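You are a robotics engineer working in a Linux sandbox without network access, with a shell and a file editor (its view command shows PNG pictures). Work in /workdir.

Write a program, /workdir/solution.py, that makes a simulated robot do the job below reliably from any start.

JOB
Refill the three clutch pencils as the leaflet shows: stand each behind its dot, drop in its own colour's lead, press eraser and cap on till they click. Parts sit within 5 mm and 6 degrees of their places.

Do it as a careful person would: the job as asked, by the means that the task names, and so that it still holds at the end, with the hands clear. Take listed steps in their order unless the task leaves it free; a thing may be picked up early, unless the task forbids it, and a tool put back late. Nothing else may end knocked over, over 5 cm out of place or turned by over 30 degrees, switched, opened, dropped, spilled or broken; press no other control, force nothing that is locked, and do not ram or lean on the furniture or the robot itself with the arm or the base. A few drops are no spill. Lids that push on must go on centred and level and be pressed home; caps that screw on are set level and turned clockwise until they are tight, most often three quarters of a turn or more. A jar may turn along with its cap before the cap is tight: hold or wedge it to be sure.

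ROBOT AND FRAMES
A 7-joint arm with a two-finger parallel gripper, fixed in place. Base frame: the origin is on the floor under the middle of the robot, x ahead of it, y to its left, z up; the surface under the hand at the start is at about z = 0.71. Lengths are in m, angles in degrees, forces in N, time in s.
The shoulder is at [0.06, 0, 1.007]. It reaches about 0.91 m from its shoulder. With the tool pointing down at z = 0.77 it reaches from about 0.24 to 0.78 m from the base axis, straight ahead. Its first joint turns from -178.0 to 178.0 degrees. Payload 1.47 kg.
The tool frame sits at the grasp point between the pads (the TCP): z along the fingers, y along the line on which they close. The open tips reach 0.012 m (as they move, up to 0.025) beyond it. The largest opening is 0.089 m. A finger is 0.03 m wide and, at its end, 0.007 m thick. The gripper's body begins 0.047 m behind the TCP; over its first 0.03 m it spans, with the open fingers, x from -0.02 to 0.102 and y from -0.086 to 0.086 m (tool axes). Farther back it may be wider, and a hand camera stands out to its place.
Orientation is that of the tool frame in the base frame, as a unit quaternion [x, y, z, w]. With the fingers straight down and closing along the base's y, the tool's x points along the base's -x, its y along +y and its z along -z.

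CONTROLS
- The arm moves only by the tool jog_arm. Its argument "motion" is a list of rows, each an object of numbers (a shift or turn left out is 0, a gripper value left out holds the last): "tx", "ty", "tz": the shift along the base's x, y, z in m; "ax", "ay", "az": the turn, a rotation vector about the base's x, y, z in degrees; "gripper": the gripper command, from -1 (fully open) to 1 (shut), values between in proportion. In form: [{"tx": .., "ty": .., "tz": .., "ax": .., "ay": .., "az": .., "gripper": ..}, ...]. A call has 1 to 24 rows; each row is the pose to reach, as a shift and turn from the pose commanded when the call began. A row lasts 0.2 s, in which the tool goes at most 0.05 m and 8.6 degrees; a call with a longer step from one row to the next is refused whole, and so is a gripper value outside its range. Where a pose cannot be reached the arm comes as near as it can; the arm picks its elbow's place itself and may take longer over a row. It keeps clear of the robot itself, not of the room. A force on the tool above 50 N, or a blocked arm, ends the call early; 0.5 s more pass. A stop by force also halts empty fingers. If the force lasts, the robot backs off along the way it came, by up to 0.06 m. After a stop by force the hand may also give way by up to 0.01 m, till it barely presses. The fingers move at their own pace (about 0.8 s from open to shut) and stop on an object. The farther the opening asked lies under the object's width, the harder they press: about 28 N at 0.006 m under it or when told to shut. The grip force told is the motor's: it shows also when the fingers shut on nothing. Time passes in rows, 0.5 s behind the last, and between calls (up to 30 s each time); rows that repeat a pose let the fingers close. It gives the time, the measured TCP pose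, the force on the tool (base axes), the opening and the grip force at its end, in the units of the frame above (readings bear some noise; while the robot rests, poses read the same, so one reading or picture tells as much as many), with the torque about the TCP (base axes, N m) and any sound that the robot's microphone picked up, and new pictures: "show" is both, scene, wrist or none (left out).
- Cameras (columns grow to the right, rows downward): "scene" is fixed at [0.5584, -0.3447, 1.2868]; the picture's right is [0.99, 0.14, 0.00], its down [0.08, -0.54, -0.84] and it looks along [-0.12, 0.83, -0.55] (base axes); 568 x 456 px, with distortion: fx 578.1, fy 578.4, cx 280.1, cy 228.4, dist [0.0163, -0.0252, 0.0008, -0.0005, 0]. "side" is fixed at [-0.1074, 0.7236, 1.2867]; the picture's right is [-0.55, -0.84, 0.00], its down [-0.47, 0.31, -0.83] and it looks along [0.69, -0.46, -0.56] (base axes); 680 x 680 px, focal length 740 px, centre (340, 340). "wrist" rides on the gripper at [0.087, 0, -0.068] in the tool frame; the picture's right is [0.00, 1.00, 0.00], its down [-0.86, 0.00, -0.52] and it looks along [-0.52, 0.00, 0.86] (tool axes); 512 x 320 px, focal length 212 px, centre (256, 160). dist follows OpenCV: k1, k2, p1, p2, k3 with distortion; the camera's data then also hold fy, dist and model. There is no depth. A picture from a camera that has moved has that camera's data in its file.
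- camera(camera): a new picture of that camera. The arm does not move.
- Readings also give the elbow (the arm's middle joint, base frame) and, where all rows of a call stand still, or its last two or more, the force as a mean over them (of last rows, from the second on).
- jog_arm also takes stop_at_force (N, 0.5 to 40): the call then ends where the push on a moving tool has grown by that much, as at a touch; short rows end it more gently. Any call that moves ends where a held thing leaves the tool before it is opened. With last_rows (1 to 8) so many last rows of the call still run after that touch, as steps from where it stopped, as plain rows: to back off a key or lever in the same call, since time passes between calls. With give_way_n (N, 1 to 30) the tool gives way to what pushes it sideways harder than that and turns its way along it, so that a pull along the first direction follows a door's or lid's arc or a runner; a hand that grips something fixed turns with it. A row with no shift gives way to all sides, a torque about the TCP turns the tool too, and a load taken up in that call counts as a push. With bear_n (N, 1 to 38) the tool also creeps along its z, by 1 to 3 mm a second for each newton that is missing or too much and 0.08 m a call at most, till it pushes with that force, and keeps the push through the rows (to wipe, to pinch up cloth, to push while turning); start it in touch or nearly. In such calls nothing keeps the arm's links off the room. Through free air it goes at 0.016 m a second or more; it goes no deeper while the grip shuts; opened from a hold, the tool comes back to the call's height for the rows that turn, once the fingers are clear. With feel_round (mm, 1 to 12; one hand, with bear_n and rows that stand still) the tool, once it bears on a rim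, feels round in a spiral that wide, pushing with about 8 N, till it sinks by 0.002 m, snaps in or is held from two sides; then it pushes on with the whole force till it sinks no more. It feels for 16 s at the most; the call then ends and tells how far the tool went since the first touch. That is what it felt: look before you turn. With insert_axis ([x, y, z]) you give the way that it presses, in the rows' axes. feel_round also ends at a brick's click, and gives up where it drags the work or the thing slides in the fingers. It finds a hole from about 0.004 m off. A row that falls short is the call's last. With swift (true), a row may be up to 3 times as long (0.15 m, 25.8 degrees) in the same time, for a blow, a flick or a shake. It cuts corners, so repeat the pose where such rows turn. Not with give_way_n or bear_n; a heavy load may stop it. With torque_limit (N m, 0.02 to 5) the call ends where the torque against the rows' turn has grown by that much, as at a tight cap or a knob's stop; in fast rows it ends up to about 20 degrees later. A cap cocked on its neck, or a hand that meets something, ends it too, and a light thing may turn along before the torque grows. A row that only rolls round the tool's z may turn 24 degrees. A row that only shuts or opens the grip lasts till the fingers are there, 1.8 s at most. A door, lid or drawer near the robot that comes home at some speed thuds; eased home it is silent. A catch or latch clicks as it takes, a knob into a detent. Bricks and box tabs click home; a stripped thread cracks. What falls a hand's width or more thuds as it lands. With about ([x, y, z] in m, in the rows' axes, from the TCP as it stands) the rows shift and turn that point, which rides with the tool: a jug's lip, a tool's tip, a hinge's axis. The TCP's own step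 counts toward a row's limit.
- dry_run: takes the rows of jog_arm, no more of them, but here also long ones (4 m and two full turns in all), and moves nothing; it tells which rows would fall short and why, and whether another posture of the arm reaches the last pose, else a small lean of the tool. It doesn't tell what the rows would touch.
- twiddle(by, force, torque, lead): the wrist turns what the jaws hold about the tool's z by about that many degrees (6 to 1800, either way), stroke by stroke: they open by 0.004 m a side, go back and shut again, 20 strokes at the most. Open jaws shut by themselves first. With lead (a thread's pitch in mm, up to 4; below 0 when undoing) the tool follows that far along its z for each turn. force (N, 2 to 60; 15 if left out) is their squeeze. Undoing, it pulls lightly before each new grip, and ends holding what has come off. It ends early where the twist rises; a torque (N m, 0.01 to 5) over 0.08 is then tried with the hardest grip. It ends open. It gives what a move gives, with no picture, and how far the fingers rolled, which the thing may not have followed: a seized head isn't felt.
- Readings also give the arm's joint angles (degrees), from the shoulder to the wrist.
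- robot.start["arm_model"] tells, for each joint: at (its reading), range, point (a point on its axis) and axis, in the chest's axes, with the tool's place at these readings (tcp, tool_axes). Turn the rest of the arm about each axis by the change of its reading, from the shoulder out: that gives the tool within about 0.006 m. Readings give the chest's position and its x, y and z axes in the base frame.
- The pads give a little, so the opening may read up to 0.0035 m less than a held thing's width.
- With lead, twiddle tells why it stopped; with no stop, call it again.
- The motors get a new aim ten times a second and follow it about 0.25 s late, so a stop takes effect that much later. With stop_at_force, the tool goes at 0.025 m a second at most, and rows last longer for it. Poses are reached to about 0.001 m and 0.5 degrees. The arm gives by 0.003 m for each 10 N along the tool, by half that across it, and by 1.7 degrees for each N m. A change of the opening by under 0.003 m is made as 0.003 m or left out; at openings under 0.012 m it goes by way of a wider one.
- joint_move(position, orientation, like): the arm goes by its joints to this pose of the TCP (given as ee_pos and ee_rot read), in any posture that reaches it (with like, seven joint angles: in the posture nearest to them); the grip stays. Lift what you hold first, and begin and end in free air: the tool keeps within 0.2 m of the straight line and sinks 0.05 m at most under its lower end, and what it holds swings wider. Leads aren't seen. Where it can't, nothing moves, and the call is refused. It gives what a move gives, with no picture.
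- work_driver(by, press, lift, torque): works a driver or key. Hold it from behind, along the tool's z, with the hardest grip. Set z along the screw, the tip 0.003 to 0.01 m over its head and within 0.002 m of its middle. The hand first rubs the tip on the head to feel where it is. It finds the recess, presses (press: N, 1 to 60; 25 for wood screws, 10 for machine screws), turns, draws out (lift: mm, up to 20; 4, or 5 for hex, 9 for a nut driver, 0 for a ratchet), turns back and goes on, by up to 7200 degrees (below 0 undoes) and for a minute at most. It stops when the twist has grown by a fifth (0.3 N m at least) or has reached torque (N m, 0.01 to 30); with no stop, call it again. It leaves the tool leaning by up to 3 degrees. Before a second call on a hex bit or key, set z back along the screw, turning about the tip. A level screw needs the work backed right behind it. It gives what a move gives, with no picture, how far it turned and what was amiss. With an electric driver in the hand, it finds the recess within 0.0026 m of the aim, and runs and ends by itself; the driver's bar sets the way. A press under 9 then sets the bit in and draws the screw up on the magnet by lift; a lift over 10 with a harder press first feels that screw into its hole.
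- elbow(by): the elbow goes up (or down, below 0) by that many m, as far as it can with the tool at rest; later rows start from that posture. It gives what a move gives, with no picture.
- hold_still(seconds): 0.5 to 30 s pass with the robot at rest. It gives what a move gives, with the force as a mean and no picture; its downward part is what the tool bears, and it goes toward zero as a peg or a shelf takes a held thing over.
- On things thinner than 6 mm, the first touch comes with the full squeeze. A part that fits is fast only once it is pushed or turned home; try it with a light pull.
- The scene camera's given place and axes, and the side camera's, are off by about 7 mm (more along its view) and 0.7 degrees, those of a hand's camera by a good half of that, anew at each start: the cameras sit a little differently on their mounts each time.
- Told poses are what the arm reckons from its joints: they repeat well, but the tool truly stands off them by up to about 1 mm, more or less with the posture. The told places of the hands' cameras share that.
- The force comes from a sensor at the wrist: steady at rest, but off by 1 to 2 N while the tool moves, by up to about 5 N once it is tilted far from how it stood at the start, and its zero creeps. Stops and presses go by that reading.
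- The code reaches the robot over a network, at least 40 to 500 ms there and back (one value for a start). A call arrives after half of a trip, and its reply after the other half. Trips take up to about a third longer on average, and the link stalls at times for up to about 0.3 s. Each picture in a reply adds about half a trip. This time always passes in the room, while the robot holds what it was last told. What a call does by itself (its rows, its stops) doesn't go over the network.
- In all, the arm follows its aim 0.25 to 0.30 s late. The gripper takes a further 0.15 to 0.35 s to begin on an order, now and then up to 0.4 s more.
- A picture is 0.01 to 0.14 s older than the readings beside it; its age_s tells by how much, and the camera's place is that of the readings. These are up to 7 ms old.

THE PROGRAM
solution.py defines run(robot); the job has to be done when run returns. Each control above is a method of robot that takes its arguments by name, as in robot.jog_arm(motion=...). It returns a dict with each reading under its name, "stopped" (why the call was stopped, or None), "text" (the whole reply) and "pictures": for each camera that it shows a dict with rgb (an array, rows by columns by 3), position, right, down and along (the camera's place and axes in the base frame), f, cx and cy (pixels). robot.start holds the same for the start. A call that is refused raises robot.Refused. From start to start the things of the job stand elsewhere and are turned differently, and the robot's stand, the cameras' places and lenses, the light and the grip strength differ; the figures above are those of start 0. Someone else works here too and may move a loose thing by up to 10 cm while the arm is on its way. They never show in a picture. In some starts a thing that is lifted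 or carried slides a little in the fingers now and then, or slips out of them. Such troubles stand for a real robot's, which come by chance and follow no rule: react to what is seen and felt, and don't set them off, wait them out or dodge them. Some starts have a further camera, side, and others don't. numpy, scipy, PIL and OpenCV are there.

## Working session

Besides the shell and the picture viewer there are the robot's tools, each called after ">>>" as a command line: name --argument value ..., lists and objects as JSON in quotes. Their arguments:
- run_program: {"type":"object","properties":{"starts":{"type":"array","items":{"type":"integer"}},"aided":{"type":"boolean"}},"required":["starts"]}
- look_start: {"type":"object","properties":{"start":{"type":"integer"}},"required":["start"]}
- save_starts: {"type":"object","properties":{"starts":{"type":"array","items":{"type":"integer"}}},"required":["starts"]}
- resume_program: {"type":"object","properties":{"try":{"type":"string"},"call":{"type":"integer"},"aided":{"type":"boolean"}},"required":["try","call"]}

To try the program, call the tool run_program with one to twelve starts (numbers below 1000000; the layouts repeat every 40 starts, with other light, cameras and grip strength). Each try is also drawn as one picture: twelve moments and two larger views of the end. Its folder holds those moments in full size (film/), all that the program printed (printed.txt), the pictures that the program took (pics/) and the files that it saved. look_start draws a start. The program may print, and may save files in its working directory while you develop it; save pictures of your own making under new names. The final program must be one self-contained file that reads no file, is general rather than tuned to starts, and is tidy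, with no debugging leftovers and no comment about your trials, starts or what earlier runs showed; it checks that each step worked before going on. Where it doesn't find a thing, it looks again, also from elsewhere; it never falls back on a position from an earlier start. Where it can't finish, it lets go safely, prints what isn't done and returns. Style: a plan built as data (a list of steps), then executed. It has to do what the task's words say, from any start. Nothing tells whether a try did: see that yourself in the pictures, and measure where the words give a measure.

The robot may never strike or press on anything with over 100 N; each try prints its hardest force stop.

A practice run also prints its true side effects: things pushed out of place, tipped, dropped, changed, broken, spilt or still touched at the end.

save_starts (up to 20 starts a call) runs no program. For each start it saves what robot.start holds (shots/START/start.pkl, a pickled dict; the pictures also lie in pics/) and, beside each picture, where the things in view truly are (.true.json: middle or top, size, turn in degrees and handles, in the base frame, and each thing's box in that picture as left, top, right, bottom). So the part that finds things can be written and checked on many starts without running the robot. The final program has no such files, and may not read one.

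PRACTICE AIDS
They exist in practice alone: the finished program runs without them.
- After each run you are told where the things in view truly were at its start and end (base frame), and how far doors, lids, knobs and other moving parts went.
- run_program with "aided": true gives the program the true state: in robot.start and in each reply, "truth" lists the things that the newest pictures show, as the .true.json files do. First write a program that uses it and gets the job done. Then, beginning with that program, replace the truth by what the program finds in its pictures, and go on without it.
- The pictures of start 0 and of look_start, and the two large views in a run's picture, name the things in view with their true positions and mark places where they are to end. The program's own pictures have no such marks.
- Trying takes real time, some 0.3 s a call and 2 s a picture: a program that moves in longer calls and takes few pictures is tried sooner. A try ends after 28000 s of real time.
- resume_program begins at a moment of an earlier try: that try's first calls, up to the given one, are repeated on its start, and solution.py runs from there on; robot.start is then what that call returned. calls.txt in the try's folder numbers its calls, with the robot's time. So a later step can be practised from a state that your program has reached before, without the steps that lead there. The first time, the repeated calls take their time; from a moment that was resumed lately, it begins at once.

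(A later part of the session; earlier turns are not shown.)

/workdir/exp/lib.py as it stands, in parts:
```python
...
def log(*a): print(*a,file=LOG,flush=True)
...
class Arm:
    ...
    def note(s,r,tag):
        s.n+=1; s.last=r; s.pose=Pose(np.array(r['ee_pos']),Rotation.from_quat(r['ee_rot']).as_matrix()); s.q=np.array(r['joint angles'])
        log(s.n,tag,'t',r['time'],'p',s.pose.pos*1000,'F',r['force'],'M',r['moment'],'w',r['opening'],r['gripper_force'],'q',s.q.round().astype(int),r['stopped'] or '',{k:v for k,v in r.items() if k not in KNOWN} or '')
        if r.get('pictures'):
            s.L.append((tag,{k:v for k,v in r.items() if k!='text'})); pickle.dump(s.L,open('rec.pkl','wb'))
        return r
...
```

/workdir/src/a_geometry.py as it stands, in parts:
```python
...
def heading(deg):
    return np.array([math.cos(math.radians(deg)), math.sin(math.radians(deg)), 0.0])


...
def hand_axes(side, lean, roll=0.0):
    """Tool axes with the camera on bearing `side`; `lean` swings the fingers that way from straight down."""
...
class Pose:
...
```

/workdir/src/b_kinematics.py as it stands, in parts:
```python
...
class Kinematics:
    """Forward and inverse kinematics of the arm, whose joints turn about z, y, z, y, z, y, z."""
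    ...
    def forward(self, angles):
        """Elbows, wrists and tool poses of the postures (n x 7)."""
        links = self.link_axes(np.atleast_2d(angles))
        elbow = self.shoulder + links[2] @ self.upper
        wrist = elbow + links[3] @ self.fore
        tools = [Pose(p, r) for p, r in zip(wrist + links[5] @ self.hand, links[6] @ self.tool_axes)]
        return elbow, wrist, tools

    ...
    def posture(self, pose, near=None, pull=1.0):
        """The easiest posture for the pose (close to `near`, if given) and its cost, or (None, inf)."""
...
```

```bash
cd /workdir; cat src/a_geometry.py src/b_kinematics.py; cat exp/lib.py; cat exp/e5.py
```

```text
import math
from dataclasses import dataclass, field

import cv2
import numpy as np
from scipy.ndimage import map_coordinates
from scipy.optimize import least_squares
from scipy.spatial.transform import Rotation

MM = 0.001
UP = np.array([0.0, 0.0, 1.0])


# --------------------------------------------------------------------------- geometry

def unit(v):
    v = np.asarray(v, float)
    return v / np.linalg.norm(v, axis=-1, keepdims=True)


def length(v):
    return float(np.linalg.norm(v))


def heading(deg):
    return np.array([math.cos(math.radians(deg)), math.sin(math.radians(deg)), 0.0])


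def bearing(v):
    return math.degrees(math.atan2(v[1], v[0]))


def wrap(deg):
    return (deg + 180.0) % 360.0 - 180.0


def angle_between(a, b):
    return math.degrees(math.acos(np.clip(unit(a) @ unit(b), -1.0, 1.0)))


def turn(axis, deg):
    return Rotation.from_rotvec(unit(axis) * math.radians(deg)).as_matrix()


def turn_vector(rot):
    return np.degrees(Rotation.from_matrix(rot).as_rotvec())


def shortest_turn(a, b):
    """The least rotation that takes direction a to direction b."""
    axis = np.cross(a, b)
    return turn(axis, angle_between(a, b)) if length(axis) > 1e-9 else np.eye(3)


def across(axis):
    """Two unit vectors square to axis and to each other."""
    u = unit(np.cross(UP if abs(axis[2]) < 0.9 else [1.0, 0.0, 0.0], axis))
    return u, np.cross(axis, u)


def hand_axes(side, lean, roll=0.0):
    """Tool axes with the camera on bearing `side`; `lean` swings the fingers that way from straight down."""
    h, a = heading(side), math.radians(lean)
    z = h * math.sin(a) - UP * math.cos(a)
    x = h * math.cos(a) + UP * math.sin(a)
    rot = np.column_stack([x, np.cross(z, x), z])
    return turn(h, roll) @ rot if roll else rot


@dataclass
class Pose:
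    pos: np.ndarray
    rot: np.ndarray

    def to_world(self, local):
        return np.asarray(local) @ self.rot.T + self.pos

    def to_local(self, world):
        return (np.asarray(world) - self.pos) @ self.rot

    def shifted(self, by):
        return Pose(self.pos + by, self.rot)

    def toward(self, other, share):
        spin = Rotation.from_matrix(other.rot @ self.rot.T).as_rotvec()
        return Pose(self.pos + share * (other.pos - self.pos),
                    Rotation.from_rotvec(share * spin).as_matrix() @ self.rot)


def pose_with(local, world, rot):
    """The tool pose of orientation rot that has the tool point `local` at `world`."""
    return Pose(np.asarray(world) - rot @ np.asarray(local), rot)
from a_geometry import *


# --------------------------------------------------------------------------- the arm's model

def spins(axis, radians):
    """Rotation matrices about the y (1) or z (2) axis."""
    c, s = np.cos(radians), np.sin(radians)
    i, j = (2, 0) if axis == 1 else (0, 1)
    out = np.zeros(np.shape(c) + (3, 3))
    out[..., axis, axis] = 1.0
    out[..., i, i], out[..., i, j], out[..., j, i], out[..., j, j] = c, -s, s, c
    return out


class Kinematics:
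    """Forward and inverse kinematics of the arm, whose joints turn about z, y, z, y, z, y, z."""

    def __init__(self, start):
        model = start["arm_model"]
        self.limits = np.array(model["range"], float)
        points = np.array(model["point"] + [model["tcp"]]) + start["chest position"]
        links = self.link_axes(np.array(model["at"])[None])
        self.shoulder = points[1]
        self.upper = (points[3] - points[1]) @ links[2][0]
        self.fore = (points[5] - points[3]) @ links[3][0]
        self.hand = (points[7] - points[5]) @ links[5][0]
        self.tool_axes = links[6][0].T @ Rotation.from_matrix(np.array(model["tool_axes"]).T).as_matrix()

    @staticmethod
    def link_axes(angles):
        links, rot = [], np.eye(3)
        for i, angle in enumerate(np.radians(angles).T):
            rot = rot @ spins(2 - i % 2, angle)
            links.append(rot)
        return links

    def forward(self, angles):
        """Elbows, wrists and tool poses of the postures (n x 7)."""
        links = self.link_axes(np.atleast_2d(angles))
        elbow = self.shoulder + links[2] @ self.upper
        wrist = elbow + links[3] @ self.fore
        tools = [Pose(p, r) for p, r in zip(wrist + links[5] @ self.hand, links[6] @ self.tool_axes)]
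        return elbow, wrist, tools

    def postures(self, pose):
        """All postures within the joints' ranges that reach the pose, sampled along the last joint."""
        q7 = np.radians(np.tile(np.arange(-170.0, 170.1, 2.0), 2))
        branch = np.repeat([1.0, -1.0], len(q7) // 2)
        link6 = pose.rot @ self.tool_axes.T @ spins(2, -q7)
        span = pose.pos - link6 @ self.hand - self.shoulder
        a, b, c = length(self.upper), length(self.fore), np.linalg.norm(span, axis=1)
        bend = (c * c - a * a - b * b) / (2 * a * b)
        q4 = (np.arccos(np.clip(bend, -1, 1)) + math.atan2(self.upper[0], self.upper[2])
              - math.atan2(self.fore[0], self.fore[2]))
        chord = self.upper + spins(1, q4) @ self.fore
        beta = np.arctan2(chord[:, 0], chord[:, 2])
        d, axis6 = span / c[:, None], link6[:, :, 1]
        along = np.sum(d * axis6, 1)
        e = axis6 - along[:, None] * d
        size = np.maximum(np.linalg.norm(e, axis=1), 1e-9)
        e /= size[:, None]
        cos = -along / np.tan(q4 - beta) / size
        ok = (np.abs(bend) < 1) & (np.abs(cos) <= 1)
        m = cos[:, None] * e + (branch * np.sqrt(np.clip(1 - cos * cos, 0, 1)))[:, None] * np.cross(d, e)
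        y3, z3 = np.cross(d, m), np.cos(beta)[:, None] * d - np.sin(beta)[:, None] * m
        link3 = np.stack([np.cross(y3, z3), y3, z3], 2)
        rest = (link3 @ spins(1, q4)).transpose(0, 2, 1) @ link6
        q = np.degrees(np.column_stack([
            np.arctan2(z3[:, 1], z3[:, 0]), np.arccos(np.clip(z3[:, 2], -1, 1)),
            np.arctan2(link3[:, 2, 1], -link3[:, 2, 0]), q4, np.arctan2(-rest[:, 0, 1], rest[:, 1, 1]),
            np.arctan2(-rest[:, 2, 0], rest[:, 2, 2]), q7]))[ok]
        mirrored = q * [1, -1, 1, 1, 1, 1, 1] + [180, 0, 180, 0, 0, 0, 0]
        mirrored[:, [0, 2]] = wrap(mirrored[:, [0, 2]])
        q = np.vstack([q, mirrored])
        q[:, 5] = (q[:, 5] + 140.0) % 360.0 - 140.0
        return q[np.all((q > self.limits[:, 0] + 4) & (q < self.limits[:, 1] - 4), 1)]

    def strain(self, q):
        """How awkward postures are: joints near their ends, the elbow swung aside, the arm stretched."""
        room = np.minimum(q - self.limits[:, 0], self.limits[:, 1] - q)
        swing = np.degrees(np.arcsin(np.abs(np.sin(np.radians(q[:, 1])) * np.sin(np.radians(q[:, 2])))))
        return (np.sum(np.clip(1 - room / 35.0, 0, 1) ** 2, 1) * 4 + (swing / 35.0) ** 2 + (q[:, 2] / 110.0) ** 2
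                + (q[:, 4] / 170.0) ** 2 + 3 * np.clip((55.0 - q[:, 3]) / 25.0, 0, None) ** 2)

    def posture(self, pose, near=None, pull=1.0):
        """The easiest posture for the pose (close to `near`, if given) and its cost, or (None, inf)."""
        q = self.postures(pose)
        if not len(q):
            return None, math.inf
        cost = self.strain(q)
        if near is not None:
            cost = cost + pull * np.sum(((q - near) / 150.0) ** 2, 1)
        return q[np.argmin(cost)], float(cost.min())
import sys,pickle,time; sys.path.insert(0,'/workdir/src')
from b_kinematics import *
np.set_printoptions(suppress=True,precision=2,linewidth=200)
LOG=open('log.txt','w')
def log(*a): print(*a,file=LOG,flush=True)
CAM0=Pose(np.array([0.0864,0,-0.067]),np.column_stack([[0,1,0],[-0.8562,0,-0.5166],[-0.5166,0,0.8562]]))
KNOWN={'time','ee_pos','ee_rot','force','moment','opening','gripper_force','joint angles','elbow','chest position','chest axes','stopped','text','pictures','truth','arm_model',"joints allow a turn about the tool's z of"}
class Arm:
    def __init__(s,robot):
        s.r=robot; s.kin=Kinematics(pickle.load(open('/workdir/shots/0/start.pkl','rb'))); s.L=[]; s.n=0; s.note(robot.start,'start'); s.n=0
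    def note(s,r,tag):
        s.n+=1; s.last=r; s.pose=Pose(np.array(r['ee_pos']),Rotation.from_quat(r['ee_rot']).as_matrix()); s.q=np.array(r['joint angles'])
        log(s.n,tag,'t',r['time'],'p',s.pose.pos*1000,'F',r['force'],'M',r['moment'],'w',r['opening'],r['gripper_force'],'q',s.q.round().astype(int),r['stopped'] or '',{k:v for k,v in r.items() if k not in KNOWN} or '')
        if r.get('pictures'):
            s.L.append((tag,{k:v for k,v in r.items() if k!='text'})); pickle.dump(s.L,open('rec.pkl','wb'))
        return r
    def rows(s,d,w,step,turn_):
        n=max(1,math.ceil(length(d)/step),math.ceil(length(w)/turn_))
        return [dict(zip(('tx','ty','tz','ax','ay','az'),map(float,np.r_[d,w]*(i+1)/n))) for i in range(n)]
    def move(s,T,step=0.03,hold=0,tag='move',**kw):
        rows=s.rows(T.pos-s.pose.pos,turn_vector(T.rot@s.pose.rot.T),step,7); rows+=[rows[-1]]*hold
        return s.note(s.r.jog_arm(motion=rows,**kw),tag)
    def settle(s,T,**kw):
        s.move(T,hold=1); s.move(T,hold=2,tag='settle',**kw)
        log('   err',(s.pose.pos-T.pos)*1000,turn_vector(s.pose.rot@T.rot.T))
    def shift(s,d,step=0.03,hold=0,tag='shift',**kw):
        rows=s.rows(np.asarray(d,float),np.zeros(3),step,7); rows+=[rows[-1]]*hold
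        return s.note(s.r.jog_arm(motion=rows,**kw),tag)
    def travel(s,T):
        q,c=s.kin.posture(T,s.q); log('   want',q.round(),c); q0=s.q.copy()
        for n in (1,2,4):
            q0=s.q.copy()
            try:
                for i in range(1,n+1):
                    qi=q0+(q-q0)*i/n; P=s.kin.forward(qi)[2][0] if i<n else T
                    r=s.note(s.r.joint_move(position=P.pos.tolist(),orientation=Rotation.from_matrix(P.rot).as_quat().tolist(),like=qi.tolist()),'travel')
                return r
            except s.r.Refused as e: log('refused',e)
        raise RuntimeError
    def grip(s,w,**kw):
        return s.note(s.r.jog_arm(motion=[{'gripper':float(np.clip(1-2*w/0.0887,-1,1))}],**kw),'grip')
    def still(s,t=0.5): return s.note(s.r.hold_still(seconds=t),'still')
    def pic(s,c='wrist',tag='pic'):
        r=s.r.camera(camera=c); s.n+=1; s.L.append((tag,{**{k:v for k,v in s.last.items() if k!='text'},'pictures':r['pictures']})); pickle.dump(s.L,open('rec.pkl','wb')); log(s.n,'pic',c,tag)
def look(target,side,lean,dist):
    return pose_with(CAM0.to_world([0,0,dist]),target,hand_axes(side,lean))
def truth(r,name): return [t for t in r['truth'] if t['name']==name]
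def exact(a,local,world,R,tol=0.00025,tries=6):
    """bring tool point to world within tol (horizontally)"""
    T=pose_with(local,world,R)
    for i in range(tries):
        a.move(T,hold=1,tag='  fine')
        e=a.pose.to_world(local)-world
        if length(e[:2])<tol: break
    log('   exact err',e*1000,i+1); return e
OFF=np.array([1.7,0.9,0.3])*MM
ST=np.array([0.458,0.353,0.766])+OFF
def top(k): return ST+heading(-61.6)*0.05*k+heading(28.4)*0.004+[0,0,0.082]
import sys; sys.path.insert(0,'/workdir/exp')
from lib import *
def run(robot):
    a=Arm(robot)
    c=np.array([.653,.272,.816])+OFF
    R=hand_axes(48+180,-20); T=pose_with([0,0,0.012],c-UP*0.008,R)
    a.grip(0.03); a.travel(T.shifted([0,0,0.1])); a.settle(T.shifted([0,0,0.04]),show='wrist'); a.settle(T,show='wrist')
    a.grip(0.002,show='wrist'); G=a.pose; a.shift([0,0,0.045],step=.01,show='wrist'); a.shift([0,0,0.15],show='wrist')
    tip=G.to_local(c-UP*0.095)
    R=hand_axes(28+180,-20); a.travel(pose_with(tip,top(0)+UP*0.04,R))
    for d in (0,1,-1,2,-2,3):
        exact(a,tip,top(0)+UP*0.003+heading(118)*d*MM,R)
        a.shift([0,0,-0.010],step=0.001,stop_at_force=2.5,show='wrist',tag='try %d'%d); log('   tip',(a.pose.to_world(tip)-top(0))*1000)
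        a.shift([0,0,0.010])
    exact(a,tip,top(0)+UP*0.001+heading(118)*2*MM,R)
    a.note(a.r.jog_arm(motion=[{}]*3,bear_n=5,feel_round=4,insert_axis=[0,0,-1],show='wrist'),'feel'); log('   tip',(a.pose.to_world(tip)-top(0))*1000); log(a.last['text'])
```

```bash
cd /workdir; cat exp/e4.py; cat tmp/layouts.py tmp/viz.py tmp/cal2.py tmp/lg.sh; cat runs/008_start0/log.txt | cut -c1-260
```

```text
import sys; sys.path.insert(0,'/workdir/exp')
from lib import *
def run(robot):
    a=Arm(robot)
    off=np.array([1.7,0.9,0.3])*MM
    st=np.array([0.458,0.353,0.766])+off; u=heading(-61.6); v=heading(28.4)
    for k,c in ((-1,[0.324,0.514,0.738]),(0,[0.362,0.544,0.738])):
        c=np.array(c)+off; tipdir=heading(129+180)
        R=hand_axes(129+180,30); T=pose_with([-.0155,0,0.0247],c-tipdir*0.015-UP*0.012,R)
        a.grip(0.035); a.travel(T.shifted([0,0,0.15])); a.move(T.shifted([0,0,0.02])); a.move(T)
        a.grip(0.006,show='wrist'); a.shift([0,0,0.2],show='wrist')
        hole=st+u*0.05*k+v*0.004
        R2=hand_axes(28.4+180,-60); tip=T.to_local(c+tipdir*0.063)
        T2=pose_with(tip,hole+[0,0,0.005],R2)
        a.travel(T2.shifted([0,0,0.10])); a.settle(T2,show='both')
        a.shift([0,0,-0.03],step=0.003,stop_at_force=3,show='wrist'); 
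        a.shift([0,0,-0.03],step=0.002,stop_at_force=4,show='wrist'); a.still(); log('tip',a.pose.to_world(tip)*1000)
        a.grip(0.035,show='wrist'); a.shift(-R2[:,2]*0.05,show='both'); log(truth(a.last,'clutch pencil'))
        a.shift([0,0,0.12])
    top=hole+[0,0,0.08]
    for side,lean,d in((28,31,0.14),(28,0,0.14),(118,0,0.14),(208,-50,0.14)):
        T=look(top,side,lean,d); a.travel(T.shifted([0,0,.06])); a.settle(T,show='wrist'); a.shift([0,0,.06])
    a.shift([0,0,.06])
    T=look(np.array([.686,.242,.79])+off,228,-45,0.14); a.travel(T.shifted([0,0,.1])); a.settle(T,show='wrist'); a.shift([0,0,.1])
    for i in range(8):
        a.shift([0.0003*(i<4),0.0003*(i>=4),0],hold=2)
import json,pickle,numpy as np,glob,cv2
def things(s):
    T={}
    for f in glob.glob(f'shots/{s}/pics/*.true.json'):
        for t in json.load(open(f))['things']:
            T[(t['name'],tuple(t['centre']))]=t
    return [T[k] for k in sorted(T)]
if __name__=='__main__':
  names=set()
  tiles=[]
  for s in range(40):
    T=things(s)
    im=np.full((400,500,3),255,np.uint8)
    P=lambda x,y:(int((x+0.05)*480),int(400-(y+0.08)*480))
    for t in T:
        names.add(t['name'])
        c=np.array(t['centre'][:2]);a=np.radians(t['yaw']);sx,sy,sz=t['size']
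        if t['tilt']>45: sx,sy=sz,sy
        u=np.array([np.cos(a),np.sin(a)]);v=np.array([-u[1],u[0]])
        pts=np.array([P(*(c+u*i*sx/2+v*j*sy/2)) for i,j in[(1,1),(1,-1),(-1,-1),(-1,1)]])
        col={'eraser plug':(0,0,255),'push cap':(255,0,0),'colour lead':(0,150,0)}.get(t['name'],(0,0,0))
        cv2.polylines(im,[pts],True,col,2 if t['tilt']>45 and sz<.05 else 1)
    cv2.circle(im,P(0.06,0),5,(0,0,0),-1)
    cv2.putText(im,str(s),(10,30),0,1,(0,0,0),2)
    cv2.rectangle(im,(0,0),(499,399),(128,128,128))
    tiles.append(im)
    g=lambda n:[t for t in T if t['name']==n]
    print(s,'stand',[(t['centre'][:2],t['yaw']) for t in g('pencil stand')],'rest',[(t['centre'][:2],t['yaw']) for t in g('pencil rest')],'rack',[(t['centre'][:2],t['yaw']) for t in g('refill rack')],'leaf',[(t['centre'][:2],t['yaw']) for t in g('pencil leaflet')],'E',[(t['tilt'],t['centre'][2]) for t in g('eraser plug')],'C',[(t['tilt'],t['centre'][2]) for t in g('push cap')],'L',[t['tilt'] for t in g('colour lead')],'P',[t['yaw'] for t in g('clutch pencil')])
  print(names)
  for k in range(2):
    cv2.imwrite(f'tmp/lay{k}.png',np.vstack([np.hstack(tiles[k*20+r*4:k*20+r*4+4]) for r in range(5)]))
import sys,pickle; sys.path.insert(0,'/workdir/src')
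from b_kinematics import *
np.set_printoptions(suppress=True,precision=2,linewidth=200)
CAM0=Pose(np.array([0.0864,0,-0.067]),np.column_stack([[0,1,0],[-0.8562,0,-0.5166],[-0.5166,0,0.8562]]))
M0=Pose(CAM0.pos+np.array([-3.23,3.65,-3.44])*MM,Rotation.from_rotvec(np.radians([-0.36,0.18,-0.12])).as_matrix()@CAM0.rot)
def tool(r): return Pose(np.array(r['ee_pos']),Rotation.from_quat(r['ee_rot']).as_matrix())
def cam(r,M=M0): T=tool(r); return Pose(T.to_world(M.pos),T.rot@M.rot)
def proj(C,P): X=C.to_local(np.atleast_2d(P)); return X[:,:2]/X[:,2:]*211.7+[255.5,159.5]
def circle(c,ax,r): u,v=across(ax); t=np.linspace(0,2*np.pi,40)[:,None]; return c+r*(np.cos(t)*u+np.sin(t)*v)
def crop(r,centre,half,curves=(),size=600,gamma=.7):
    C=cam(r); uv=proj(C,centre)[0]; sc=size/2/half
    A=np.array([[sc,0,size/2-sc*uv[0]],[0,sc,size/2-sc*uv[1]]])
    im=cv2.warpAffine(r['pictures']['wrist']['rgb'][:,:,::-1],A,(size,size),flags=cv2.INTER_CUBIC); im=(255*(im/255.)**gamma).astype(np.uint8)
    for c in curves: cv2.polylines(im,[np.round((proj(C,c)*sc+A[:,2])*16).astype(np.int32)],False,(0,255,255),1,cv2.LINE_AA,4)
    return im
import pickle,sys,numpy as np,cv2
sys.path.insert(0,'tmp')
from layouts import things
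from scipy.spatial.transform import Rotation as Rot
from scipy.optimize import least_squares
from scipy.ndimage import map_coordinates
np.set_printoptions(suppress=True,linewidth=200,precision=2)
def proj(C,c,P,f=211.7,k=0,cx=256,cy=160):
    X=(P-c)@C; u=X[:,:2]/X[:,2:]; u=u*(1+k*(u**2).sum(1,keepdims=True)); return u*f+[cx,cy]
def standpts(x,g):
    a=x[3]; u=np.array([np.cos(a),np.sin(a),0]); v=np.array([-u[1],u[0],0])
    return np.array([x[:3]+u*i*g[0]+v*j for j in (g[1],g[2]) for i in(-1,0,1)])
def detect(w,P0):
    C=np.column_stack([w['right'],w['down'],w['along']]); c=w['position']
    # rectify on plane
    ctr=P0.mean(0); res=0.0004; n=400
    g=(np.arange(n)-n/2)*res; X,Y=np.meshgrid(g,g); P=np.c_[X.ravel()+ctr[0],Y.ravel()+ctr[1],np.full(n*n,ctr[2])]
    uv=proj(C,c,P).reshape(n,n,2).astype(np.float32)
    im=cv2.remap(w['rgb'].astype(np.float32),uv[...,0],uv[...,1],cv2.INTER_CUBIC)
    m=im.min(2); out=[]
    k=np.zeros((61,61),np.float32); rr=np.hypot(*np.mgrid[-30:31,-30:31]); k[rr<16]=-1/(rr<16).sum(); k[(rr>21)&(rr<28)]=1/((rr>21)&(rr<28)).sum()
    S=cv2.filter2D(m,-1,k); ij=((P0-ctr)[:,:2]/res+n/2)
    best=max(((sum(S[int(p[1]+dy),int(p[0]+dx)] for p in ij),dx,dy) for dx in range(-30,31) for dy in range(-30,31)))
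    for p in ij+best[1:]:
        for it in range(3):
            th=np.arange(48)*np.pi/24; r=np.arange(10,28,.25)
            pr=map_coordinates(m,[p[1]+np.outer(np.sin(th),r),p[0]+np.outer(np.cos(th),r)],order=1)
            lo=np.median(pr[:,:12],1,keepdims=True); hi=np.median(pr[:,-12:],1,keepdims=True)
            al=np.clip((hi-pr)/np.maximum(hi-lo,1),0,1); al=np.clip((al-.5)*2+.5,0,1); rad=10+al.sum(1)*.25
            A=np.c_[np.cos(th),np.sin(th),np.ones(48)]; s=np.linalg.lstsq(A,rad,rcond=None)[0]; p=p+s[:2]; rms=np.std(rad-A@s)
        Pw=np.r_[(p-n/2)*res+ctr[:2],ctr[2]]
        out.append((proj(C,c,Pw[None])[0],rms,s[2]*res*2000,(hi-lo).min()))
    return out
for run,s in [('004',0),('004',1),('004',4),('004',7)]:
    L=pickle.load(open(f'runs/{run}_start{s}/rec.pkl','rb'))[1:17]
    st=[t for t in things(s) if t['name']=='pencil stand'][0]
    x0=np.array(st['centre'][:2]+[0.766,np.radians(st['yaw'])]); g0=np.array([0.05,0.004,-0.021])
    obs=[]
    for tag,r in L:
        d=detect(r['pictures']['wrist'],standpts(x0,g0)); ok=[i for i in range(6) if d[i][1]<0.7 and d[i][3]>15]
        obs.append((r,ok,np.array([d[i][0] for i in ok]).reshape(-1,2),[d[i][2] for i in ok]))
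    print('start',s,[len(o[1]) for o in obs],np.array(obs[1][3]))
    C0=np.column_stack([[0,1,0],[-0.8562,0,-0.5166],[-0.5166,0,0.8562]])
    for mode in ('tool','cam'):
      for free in (0,1):
        def f(x,split=False):
            P=standpts(x[6:10],[0.05,x[10],-0.021]); out=[]
            for r,ok,uv,_ in obs:
                w=r['pictures']['wrist']; C=np.column_stack([w['right'],w['down'],w['along']]); R=C@C0.T
                if mode=='tool': R=Rot.from_quat(r['ee_rot']).as_matrix(); C=R@C0; c=r['ee_pos']+R@np.array([0.0864,0,-0.067])
                else: c=w['position']
                C2=Rot.from_rotvec(R@x[3:6]).as_matrix()@C
                out.append((proj(C2,c+R@x[:3],P[ok],211.7*(1+free*x[11]),free*x[12],255.5,159.5)-uv).ravel())
            return out if split else np.concatenate(out)
        sol=least_squares(f,np.r_[np.zeros(6),x0,0.004,0,0],loss='soft_l1',f_scale=.5,x_scale=1e-3); x=sol.x
        print(mode,free,'rms px',round(np.sqrt(np.mean(sol.fun**2)),2),'mount mm',x[:3]*1000,'deg',np.degrees(x[3:6]),'stand',(x[6:9]-x0[:3])*1000,round(np.degrees(x[9]-x0[3]),2),round(x[10]*1000,2),'f,k',x[11:]*100)
        if free and s==0: print(np.array([e.reshape(-1,2).mean(0) if len(e) else [0,0] for e in f(x,True)]).T)
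#!/bin/bash
# short view of the newest experiment log
R=${2:-$(ls -d /workdir/runs/* | tail -1)}; echo $R
grep -v -E 'want|travel' $R/log.txt | sed 's/ M \[[^]]*\]//; s/ q \[[^]]*\]//; s/the force on the tool changed by as much as was asked[^{]*/FORCE /g; s/{.stopped in row[^}]*}//' | cut -c1-${W:-260} | tail -n +${1:-1}
ls $R/pics/*png | xargs -n1 basename | xargs
1 start t 98.4 p [668.7 222.9 838.3] F [0.0, -0.6, 0.8] M [0.0, 0.01, 0.08] w 0.0352 0.1 q [   3   43    0   91 -106  -31 -106]  
1 grip t 99.5 p [668.5 223.1 838.3] F [0.0, 0.0, 1.0] M [-0.06, 0.02, 0.04] w 0.0305 0.1 q [   4   43    0   91 -107  -31 -105]  {'mean force': [-0.17, -0.23, 0.97]}
   want [ 30.  26.  -9.  97.  19.  41. 142.] 3.742211088864392
2 travel t 105.3 p [652.1 270.4 919.5] F [0.0, 0.4, 0.7] M [-0.08, 0.01, 0.0] w 0.0305 0.0 q [ 30  26  -8  97  18  41 143]  
3 move t 106.7 p [651.5 268.9 859.3] F [0.1, -0.2, 0.3] M [0.02, 0.01, 0.02] w 0.0305 0.1 q [ 28  30  -6 100  22  33 139]  
4 settle t 108.0 p [652.6 269.9 859.4] F [0.0, 0.0, 0.2] M [-0.01, 0.0, 0.01] w 0.0305 0.0 q [ 28  30  -6 100  22  33 139]  {'mean force': [-0.04, 0.01, 0.14]}
   err [ 0.65  0.05 -0.18] [0.26 0.06 0.12]
5 move t 109.5 p [651.6 270.3 820.2] F [0.0, -0.3, 0.7] M [0.02, 0.01, 0.03] w 0.0305 0.0 q [ 28  34  -6 101  23  28 138]  
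6 settle t 110.9 p [652.  269.4 820.3] F [0.4, 0.2, 0.6] M [-0.05, 0.06, 0.02] w 0.0305 0.1 q [ 28  34  -5 101  23  29 137]  {'mean force': [0.22, -0.06, 0.62]}
   err [ 0.05 -0.45  0.72] [-0.22 -0.03  0.15]
7 grip t 112.8 p [651.9 269.4 820.2] F [0.0, -0.2, 0.2] M [0.02, 0.01, 0.02] w 0.0055 26.2 q [ 28  34  -5 101  23  29 137]  {'mean force': [0.12, -0.23, 0.6]}
8 shift t 114.6 p [652.6 269.8 864.4] F [0.0, -0.3, 0.2] M [0.04, -0.01, 0.02] w 0.0055 26.5 q [ 29  30  -7 100  21  34 140]  
9 shift t 116.5 p [ 651.7  269.9 1014. ] F [0.1, -0.2, 0.2] M [0.02, 0.0, 0.02] w 0.0055 26.8 q [ 31  21 -11  88  15  54 146]  
   want [ 14.  31.  49.  81. 143. -62.  40.] 3.408971680398162
refused it found no way there; nothing moved
refused it found no way there; nothing moved
10 travel t 118.5 p [ 691.2  398.2 1102.1] F [-0.1, -0.6, 1.6] M [-0.1, 0.03, 0.08] w 0.0055 26.4 q [ 26  24   5  86  46  25 120]  
11 travel t 120.2 p [ 709.9  395.4 1130.9] F [-0.6, -0.5, 2.0] M [-0.14, 0.11, 0.09] w 0.0055 26.8 q [21 27 22 84 79 -5 92]  
refused it found no way there; nothing moved
```

View /workdir/start0/pics/000_scene.png

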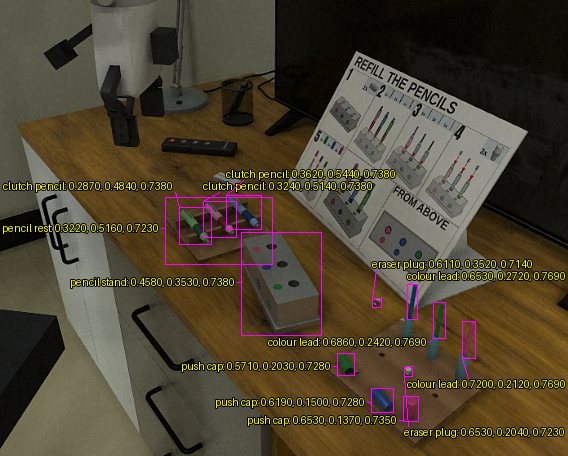

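View /workdir/start0/pics/000_side.png

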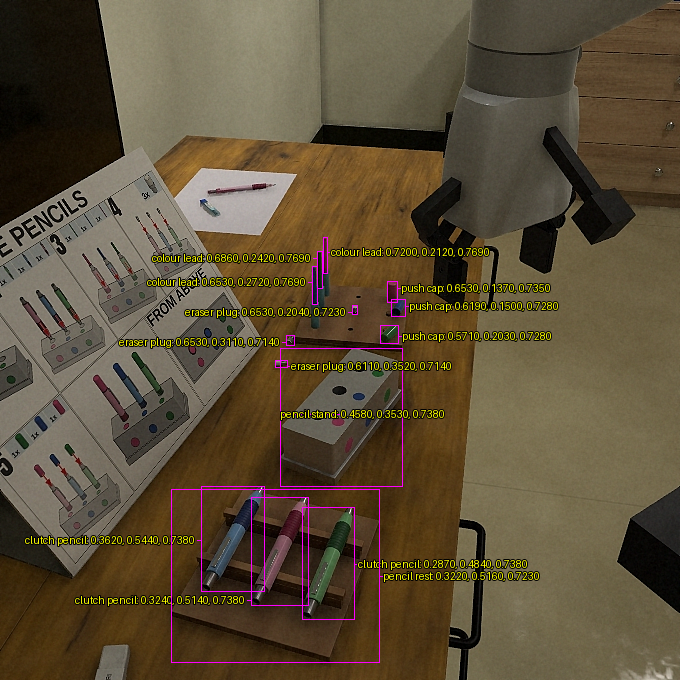

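View /workdir/start0/pics/000_wrist.png

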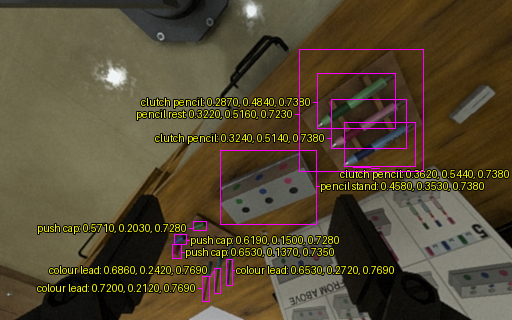

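```bash
cd /workdir; python3 -c "
import pickle,numpy as np
s=pickle.load(open('shots/0/start.pkl','rb')); print(s['arm_model']); print(s['text'][:1500])
for k in (1,2,3,4,5,6): 
    s=pickle.load(open(f'shots/{k}/start.pkl','rb')); print(s['ee_pos'],s['ee_rot'],s['joint angles'],s['chest position'],s['chest axes'])
"
cat > exp/e6.py <<'E'
import sys; sys.path.insert(0,'/workdir/exp')
from lib import *
def run(robot):
    a=Arm(robot); rng=np.random.default_rng(0); out=[]
    r=robot.dry_run(motion=[{'tx':0.1},{'tx':0.1,'az':90},{'tx':0.1,'az':-100}]); log(r)
    r=robot.dry_run(motion=[{'tx':0.1},{'tx':0.7,'az':90}]); log(r)
    while len(out)<150:
        p=np.array([0.06,0,0])+heading(rng.uniform(5,60))*rng.uniform(.35,.58)+UP*rng.uniform(1.05,1.15)
        T=Pose(p,hand_axes(rng.uniform(0,360),rng.uniform(-60,60)))
        q,c=a.kin.posture(T)
        if c>2.5: continue
        q0=a.q.copy(); t0=a.last['time']
        try:
            r=robot.joint_move(position=p.tolist(),orientation=Rotation.from_matrix(T.rot).as_quat().tolist(),like=q.tolist()); a.note(r,'jm'); out.append((q0,q,a.q.copy(),r['time']-t0,T))
        except robot.Refused as e: out.append((q0,q,None,str(e),T))
    pickle.dump(out,open('jm.pkl','wb'))
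E
cp exp/e6.py solution.py
```

```text
{'at': [56.54, -16.07, -0.3, 128.51, -0.09, 67.57, -123.68], 'range': [[-175.0, 175.0], [-116.0, 118.0], [-175.0, 175.0], [-3.0, 181.0], [-175.0, 175.0], [-95.0, 178.0], [-175.0, 175.0]], 'point': [[0.06, 0.0, 0.0], [0.06, 0.0, 0.0], [0.0153, -0.0676, 0.2816], [0.0433, -0.0257, 0.2961], [0.2356, 0.2622, 0.2369], [0.2356, 0.2622, 0.2369], [0.2777, 0.3254, 0.1399]], 'axis': [[0.0, 0.0, 1.0], [-0.8343, 0.5513, 0.0], [-0.1526, -0.2309, 0.9609], [-0.8315, 0.5555, 0.0015], [0.513, 0.7688, -0.3818], [-0.8318, 0.555, 0.0], [-0.0002, -0.0002, -1.0]], 'slides': [False, False, False, False, False, False, False], 'tcp': [0.2777, 0.3253, -0.0099], 'tool_axes': [[-1.0, 0.0006, 0.0002], [0.0006, 1.0, -0.0002], [-0.0002, -0.0002, -1.0]]}
time: 0.0
ee_pos: [0.2778, 0.3254, 0.9972]
ee_rot: [0.0, 1.0, 0.0, 0.0]
force: [0.0, 0.0, 0.0]
moment: [0.0, 0.0, 0.0]
opening: 0.0887
gripper_force: 0.1
joint angles: [56.5, -16.1, -0.3, 128.5, -0.1, 67.6, -123.7]
elbow: [0.0429, -0.026, 1.303]
chest position: [-0.0001, -0.0002, 1.0071]
chest axes: [[1.0, 0.0004, 0.0], [-0.0004, 1.0, 0.0], [0.0, 0.0, 1.0]]
[0.2281, 0.3153, 1.0226] [-0.001, 1.0, -0.001, 0.001] [60.1, -23.5, 1.6, 130.7, 0.6, 72.8, -118.7] [-0.0, -0.0001, 1.007] [[1.0, 0.0004, 0.0], [-0.0004, 1.0, 0.0], [0.0, 0.0, 1.0]]
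[0.4589, -0.0593, 0.9774] [-0.001, 1.0, -0.001, 0.0] [-96.1, -52.2, 66.4, 125.1, 46.6, 84.6, 132.6] [-0.0002, -0.0, 1.0069] [[1.0, 0.0004, 0.0], [-0.0004, 1.0, 0.0], [0.0, 0.0, 1.0]]
[0.2851, 0.3224, 0.9846] [0.001, 1.0, 0.002, 0.0] [55.2, -15.4, -0.2, 130.0, 0.0, 65.2, -124.9] [0.0001, -0.0001, 1.007] [[1.0, 0.0004, 0.0], [-0.0004, 1.0, 0.0], [0.0, 0.0, 1.0]]
[0.3626, 0.1321, 1.068] [0.0, 1.0, 0.0, 0.0] [60.6, -33.8, -27.3, 127.0, -14.8, 83.9, -141.0] [-0.0001, 0.0, 1.0072] [[1.0, 0.0, 0.0], [0.0, 1.0, 0.0], [0.0, 0.0, 1.0]]
[0.4406, 0.1405, 1.0216] [0.0, 1.0, 0.0, 0.001] [94.3, -33.6, -59.5, 120.9, -29.1, 79.1, -134.5] [-0.0, 0.0, 1.0071] [[1.0, 0.0004, 0.0], [-0.0004, 1.0, 0.0], [0.0, 0.0, 1.0]]
[0.458, 0.0677, 0.9922] [0.001, 1.0, 0.0, 0.0] [91.5, -43.1, -64.4, 124.2, -38.6, 80.4, -137.6] [-0.0001, 0.0003, 1.0071] [[1.0, 0.0004, 0.0], [-0.0004, 1.0, 0.0], [0.0, 0.0, 1.0]]
```

>>> run_program --starts '[0]'

```text
start 0: the program ran to its end; ended at 496 s after 152 calls; force stops 0; side effects: none; picture: runs/009_start0/film.png
truly, at the start (base frame, m): pencil stand middle [0.458, 0.353, 0.738], turned -62.0 degrees; clutch pencil middle [0.324, 0.514, 0.738], turned 129.0 degrees; colour lead middle [0.72, 0.212, 0.769], turned -42.0 degrees; clutch pencil middle [0.362, 0.544, 0.738], turned 129.0 degrees; colour lead middle [0.653, 0.272, 0.769], turned -42.0 degrees; clutch pencil middle [0.287, 0.484, 0.738], turned 129.0 degrees; colour lead middle [0.686, 0.242, 0.769], turned -42.0 degrees; eraser plug middle [0.653, 0.311, 0.714], turned 43.0 degrees; push cap middle [0.653, 0.137, 0.735], turned -42.0 degrees; eraser plug middle [0.653, 0.204, 0.723], turned -42.0 degrees; push cap middle [0.619, 0.15, 0.728], turned -143.0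 degrees; eraser plug middle [0.611, 0.352, 0.714], turned -18.0 degrees; push cap middle [0.571, 0.203, 0.728], turned -147.0 degrees; pencil rest middle [0.322, 0.516, 0.723], turned -51.0 degrees
truly, at the end (base frame, m): pencil stand middle [0.458, 0.353, 0.738], turned -62.0 degrees; clutch pencil middle [0.324, 0.514, 0.738], turned 129.0 degrees; colour lead middle [0.72, 0.212, 0.769], turned -42.0 degrees; clutch pencil middle [0.362, 0.544, 0.738], turned 129.0 degrees; colour lead middle [0.653, 0.272, 0.769], turned -42.0 degrees; clutch pencil middle [0.287, 0.484, 0.738], turned 129.0 degrees; colour lead middle [0.686, 0.242, 0.769], turned -42.0 degrees; eraser plug middle [0.653, 0.311, 0.714], turned 43.0 degrees; push cap middle [0.653, 0.137, 0.735], turned -42.0 degrees; eraser plug middle [0.653, 0.204, 0.723], turned -42.0 degrees; push cap middle [0.619, 0.15, 0.728], turned -143.0 degrees; eraser plug middle [0.611, 0.352, 0.714], turned -18.0 degrees; push cap middle [0.571, 0.203, 0.728], turned -147.0 degrees; refill rack middle [0.653, 0.204, 0.735], turned -42.0 degrees
```

```bash
cd /workdir; head -3 runs/009_start0/log.txt | cut -c1-1500; cat > tmp/t.py <<'E'
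import sys,pickle; sys.path.insert(0,'src')
from b_kinematics import *
np.set_printoptions(suppress=True,precision=0,linewidth=200)
kin=Kinematics(pickle.load(open('shots/0/start.pkl','rb')))
out=pickle.load(open('runs/009_start0/jm.pkl','rb'))
rows=[]
for q0,q,q1,t,T in out:
    Q=q0+(q-q0)*np.linspace(0,1,30)[:,None]
    P=np.array([p.pos for p in kin.forward(Q)[2]])
    d=P[-1]-P[0]; s=np.clip((P-P[0])@d/(d@d),0,1); dev=np.linalg.norm(P-P[0]-s[:,None]*d,axis=1).max()
    dev2=np.linalg.norm(P-P[0]-np.linspace(0,1,30)[:,None]*d,axis=1).max()
    sink=min(P[0,2],P[-1,2])-P[:,2].min()
    rows.append((q1 is None,dev,dev2,sink,q0,q,q1,t))
print(sum(r[0] for r in rows))
for r in rows:
    if r[0] : print('REF dev %.2f %.2f sink %.3f'%r[1:4],r[4],r[5])
ok=[r for r in rows if not r[0]]
for r in ok:
    e=np.abs(r[6]-r[5]).max()
    if e>3 or r[1]>.17 or r[3]>.04: print('ok dev %.2f %.2f sink %.3f'%r[1:4],r[4],r[5],r[6]-r[5],'%.1f'%r[7], np.abs(r[5]-r[4]).max().round())
print([(int(np.abs(r[5]-r[4]).max()),round(r[7],1)) for r in ok[:30]])
E
python3 tmp/t.py
```

```text
1 start t 0.0 p [277.8 325.4 997.2] F [0.0, 0.0, 0.0] M [0.0, 0.0, 0.0] w 0.0887 0.1 q [  56  -16    0  128    0   68 -124]  
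{'stopped': None, 'text': 'every row is in reach', 'every row is in reach': '', 'pictures': {}}
{'stopped': None, 'text': 'would fall short: row 2 (row 2: joint 7 at its end (1 is at the shoulder); short by 0.331 m and 50.0 degrees; no clear posture reaches the last pose from here)', 'would fall short': 'row 2 (row 2: joint 7 at its end (1 is at the shoulder); short by 0.331 m and 50.0 degrees; no clear posture reaches the last pose from here)', 'pictures': {}}
2
REF dev 0.04 0.06 sink 0.000 [ 33.  18.   3.  78. -44. 119. -56.] [-22. -46.  37. 139.  39.  60. 148.]
REF dev 0.23 0.27 sink 0.000 [ 55. -20.   4. 113.   2.  77.  -4.] [-96. -91.  26.  92. 111. 142. 144.]
ok dev 0.02 0.02 sink 0.000 [ 20. -10.  -7. 102. -10.  99. 140.] [ 39.  -6.   5. 107.  -1.  81. 144.] [-6.  0.  5. -0.  1.  0. -0.] 2.1 19.0
ok dev 0.01 0.01 sink 0.000 [22.  9.  5. 75.  3. 99. 46.] [ 44.  -7.  -1. 104.   9.  78. 118.] [-4.  0.  4.  0.  0.  0. -1.] 2.4 72.0
ok dev 0.03 0.03 sink 0.024 [ 80.  -8.   0. 101. -34. 105. 116.] [-28.   2.  47.  90.  20. 108.  50.] [ 30.  -1. -30.   0.   1.   0.  -0.] 3.0 108.0
ok dev 0.00 0.00 sink 0.000 [ 24.  29.  -1.  52.  10. 111.  40.] [ 37.  15.  -0.  69.  -3. 107. -16.] [-3.  0.  4. -0. -1.  0.  1.] 2.1 56.0
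ok dev 0.02 0.02 sink 0.000 [ 35. -25.   0. 130. -28.  53.  56.] [ 26. -12.  -3. 102.  -2.  90.  66.] [ 4. -0. -3. -0. -1.  0.  1.] 1.6 36.0
ok dev 0.05 0.05 sink 0.000 [ 30. -12.  -6. 102.  -2.  90.  67.] [-42.  -1.  56. 112.  50.  48. -80.] [ 22.   0. -21.   0.  -0.  -1.   0.] 3.8 147.0
ok dev 0.05 0.07 sink 0.006 [-20.  -1.  34. 113.  50.  48. -80.] [ 49.   3.  16.  89. -31.  89.  92.] [-14.   0.  15.   0.  -1.   0.   1.] 4.3 172.0
ok dev 0.07 0.09 sink 0.046 [ 35.   4.  30.  89. -32.  89.  93.] [118.  28. -82.  89.  16. 111. 152.] [ 0. -1.  0.  0. -0. -0.  0.] 3.1 113.0
ok dev 0.38 0.38 sink 0.000 [118.  28. -82.  89.  16. 110. 152.] [-127.  -77.   38.   74.   75.  148.  118.] [ 13.  12.  17.   2. -16. -15.   7.] 5.5 245.0
ok dev 0.19 0.21 sink 0.000 [-114.  -64.   55.   77.   58.  133.  125.] [ 21. -31.  -4. 147.  55.  13. -64.] [ 0. -0. -0.  0.  0. -0. -0.] 4.7 189.0
ok dev 0.02 0.02 sink 0.000 [ 21. -21.  -2. 115.   7.  80. -52.] [ -3. -13.  -4. 127.  51.  73.  72.] [ 3. -0. -3.  0. -1. -1.  1.] 3.4 124.0
ok dev 0.07 0.07 sink 0.060 [  16.   26.    6.   66.   31.  138. -140.] [ 39. -22.   2. 127. -17.  38.  28.] [-2. -0.  2.  0.  1. -0. -1.] 4.2 168.0
ok dev 0.02 0.02 sink 0.000 [ 30.  -9.  20. 127. -62.  70. -68.] [ 82.   5.  -3. 106. -59.  76. 106.] [-8.  0.  8. -0. -1.  1.  0.] 4.5 174.0
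ok dev 0.01 0.03 sink 0.000 [  31.  -26.    0.  122.   -8.   79. -122.] [ 79.  17. -41.  73.  -9. 128. 146.] [-3. -1.  4.  0. -1.  0.  1.] 6.2 268.0
ok dev 0.02 0.02 sink 0.000 [ 48.  12.  -6.  74.  14. 107.  46.] [ -13.    2.   24.   88.    5.   99. -146.] [ 18.  -0. -19.   0.   1.   0.  -0.] 4.7 192.0
ok dev 0.03 0.03 sink 0.000 [   6.    2.    5.   88.    6.  100. -146.] [-10.  -5.   6. 115.  48.  64. -92.] [ 8.  0. -8.  0. -0. -0.  0.] 2.2 54.0
ok dev 0.03 0.03 sink 0.024 [ 13.  19.  -4.  66.  -8. 105. 135.] [  -8.   25.   -2.   72.   34.  133. -140.] [-2.  0.  4.  0. -1. -0.  1.] 6.3 275.0
ok dev 0.00 0.00 sink 0.000 [ 41.   6.  -5.  86. -31.  89. -86.] [ 86.   1. -49.  98. -13.  92. 128.] [-31.  -0.  31.  -0.  -1.   0.   1.] 5.2 214.0
ok dev 0.03 0.03 sink 0.005 [ -7. -31.  -5. 128.  39.  71. -80.] [ 48.   2.  13.  94. -18.  97. 124.] [-8.  0.  8. -0. -0.  0.  0.] 4.9 204.0
ok dev 0.03 0.03 sink 0.000 [ 62.  10.   6.  87. -39.  91. 102.] [  32.    1.  -13.  103.   -9.   67. -132.] [-7. -0.  7.  0. -0.  0.  0.] 5.5 234.0
ok dev 0.00 0.00 sink 0.000 [ 32. -21.  -0. 114.   5.  79. -31.] [ 34.  -7.  -1. 103.   1.  69.  -6.] [-5.  0.  5. -0.  1.  0. -0.] 1.4 25.0
ok dev 0.03 0.05 sink 0.000 [ 35.  16.   6.  73.   8.  92. -92.] [ 35.  -8.  -2. 123.  40.  30. -56.] [-5.  0.  5. -0.  1.  0. -1.] 2.1 62.0
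ok dev 0.15 0.16 sink 0.095 [ 30.  -8.   2. 123.  41.  30. -57.] [ -14.   30.   87.   91.  -15.  119. -152.] [-0.  0.  1.  0. -0. -0.  0.] 3.0 95.0
ok dev 0.36 0.36 sink 0.000 [  27.    6.  -10.   88.   16.   92. -112.] [-104.  -84.   37.   74.   87.  150.  128.] [ 10.  10.  16.   1. -16. -13.   3.] 5.7 240.0
ok dev 0.07 0.07 sink 0.065 [   8.   35.    6.   43.   30.  132. -126.] [ 32.  30.  -1.  63. -54. 111. -72.] [-1. -0.  1. -0. -1.  0.  0.] 2.9 84.0
ok dev 0.04 0.04 sink 0.000 [ 31.  30.   1.  63. -55. 112. -72.] [ 56. -21.   5. 123. -53.  89. 104.] [-3. -0.  3.  0.  1. -1. -1.] 4.4 176.0
ok dev 0.06 0.06 sink 0.046 [ 53. -21.   8. 123. -52.  88. 103.] [  7. -25.  22. 122.  26.  55. 144.] [ 0.  0. -0. -0. -0.  0.  0.] 2.5 78.0
ok dev 0.02 0.03 sink 0.019 [  8. -25.  21. 122.  26.  56. 144.] [ 69. -18.   4. 118. -37.  70. -98.] [-4. -0.  3.  0.  1. -1. -1.] 5.7 242.0
ok dev 0.02 0.02 sink 0.000 [ 65. -18.   7. 118. -36.  70. -99.] [12.  7.  9. 91.  1. 89. 16.] [ 3. -0. -4. -0.  0. -0. -0.] 3.1 115.0
ok dev 0.01 0.01 sink 0.000 [15.  7.  6. 91.  1. 89. 16.] [ 52.   1.  -6.  97.   1.  80. 148.] [-20.  -0.  21.   0.  -0.  -0.   0.] 3.5 132.0
ok dev 0.05 0.07 sink 0.044 [  9. -18.  -6. 121.  32.  66. -78.] [   1.   22.   62.   78.   -6.  115. -150.] [ 0. -0. -0. -0.  0. -0.  0.] 2.4 72.0
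ok dev 0.07 0.07 sink 0.055 [-12.  18.  -3.  90.  47. 107.  54.] [ 48.  -6.  -6. 111. -34.  79. -78.] [-6. -0.  5.  0.  1. -1. -1.] 3.6 132.0
ok dev 0.00 0.00 sink 0.000 [ 44.  21.   2.  72.   5. 107.  17.] [  45.   10.   -4.   79.   27.  108. -120.] [-7.  0.  8.  0. -1. -0.  1.] 3.6 137.0
ok dev 0.02 0.02 sink 0.011 [ 16.  26.  -4.  57. -15. 113. 132.] [ 29.  10.  -3.  82.  17. 123.  28.] [-3. -0.  4.  0. -0. -0.  0.] 3.0 104.0
ok dev 0.01 0.01 sink 0.000 [ 26.  10.   1.  82.  17. 122.  28.] [  95.   -1.  -73.  101.   10.   89. -132.] [-32.   1.  31.  -0.   1.   0.  -1.] 4.0 160.0
ok dev 0.04 0.05 sink 0.036 [ 23. -12.  -2. 123.  20.  45. -42.] [ 81.  28. -50.  73.   7. 115. 152.] [-2. -1.  3.  0. -1. -0.  1.] 4.7 194.0
ok dev 0.04 0.04 sink 0.000 [ 34.  -6.  -4. 106. -10.  82. -74.] [ 36.  39.  12.  43.  33. 138.  54.] [ 2. -0. -3. -0.  1.  1. -1.] 3.5 128.0
ok dev 0.28 0.36 sink 0.000 [ 49. -23.   1. 114.   0.  89. -93.] [-145.  -79.   34.   48.  117.  147.  148.] [ 2.  2.  6. -1. -7. -3. -2.] 5.7 241.0
ok dev 0.38 0.42 sink 0.000 [-143.  -77.   40.   47.  110.  145.  146.] [  30.   44.   14.   37.   32.  142. -126.] [-1.  0.  2. -0. -1. -0.  1.] 6.5 272.0
ok dev 0.05 0.05 sink 0.000 [  30.   44.   16.   37.   31.  142. -125.] [27.  6.  0. 92. 46. 78. 90.] [ 3. -0. -4.  0.  1.  0. -0.] 5.1 215.0
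ok dev 0.05 0.05 sink 0.022 [31.  6. -3. 92. 46. 78. 90.] [ 17. -11.   8. 120. -40.  60. -96.] [ 3.  0. -3. -0. -0.  0.  0.] 4.6 186.0
ok dev 0.02 0.02 sink 0.000 [ 20. -11.   5. 120. -41.  60. -96.] [  40.    6.   11.   97.  -11.   69. -132.] [-6. -0.  6.  0. -1. -0.  0.] 2.4 36.0
ok dev 0.01 0.02 sink 0.003 [  34.    6.   17.   98.  -12.   68. -132.] [ 70.   1. -49. 106.  31.  52. -60.] [-11.  -0.  12.   0.  -1.  -0.   0.] 3.2 72.0
ok dev 0.06 0.06 sink 0.027 [ 43.  42. -10.  45. -37. 134. -56.] [ 38.   5.  11. 101.  29.  70.  94.] [ 4. -0. -4.  0.  1. -0. -0.] 4.0 150.0
ok dev 0.02 0.03 sink 0.000 [ 61.  30.  -6.  61. -19. 125. 145.] [ -3.  -1.  15.  88.  17. 112.  44.] [ 9. -0. -9.  0.  0.  0.  0.] 2.9 101.0
ok dev 0.01 0.01 sink 0.000 [ 33. -35.  -2. 130.  34.  73. 106.] [ 20.   7.   6.  89. -10.  90. 122.] [ 3. -0. -3.  0.  0. -0. -0.] 1.8 44.0
ok dev 0.02 0.02 sink 0.000 [ 23.   6.   3.  89. -10.  90. 122.] [ 26.  47.  -8.  37. -11. 134. -26.] [-2. -0.  6. -0. -3.  0.  2.] 3.8 148.0
ok dev 0.03 0.03 sink 0.000 [ 24.  47.  -2.  37. -14. 134. -24.] [ 41.  -9.  -2.  99. -21. 109. -50.] [-6. -0.  6.  0.  1. -1. -1.] 2.3 61.0
ok dev 0.08 0.09 sink 0.063 [  43.    6.  -11.   96.  -21.   66. -116.] [   5.   34.   77.   81.  -22.  114. -156.] [ 0. -1. -1.  0.  1. -0. -0.] 2.7 87.0
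ok dev 0.01 0.01 sink 0.000 [   6.   29.    4.   56.   29.  133. -135.] [ 19.  -3.  26. 102. -15.  86. 110.] [ 8.  0. -8. -0. -0.  0. -0.] 5.8 245.0
[(187, 5.0), (25, 1.4), (142, 3.7), (230, 5.5), (18, 2.1), (101, 3.7), (119, 3.3), (122, 3.3), (66, 2.3), (80, 2.5), (30, 1.7), (121, 3.4), (19, 1.2), (72, 2.4), (111, 3.1), (110, 3.1), (52, 2.1), (107, 3.0), (49, 1.9), (20, 1.4), (70, 2.3), (214, 5.1), (17, 2.1), (186, 5.4), (56, 2.1), (100, 2.9), (225, 5.3), (47, 1.9), (75, 2.4), (36, 1.6)]
```

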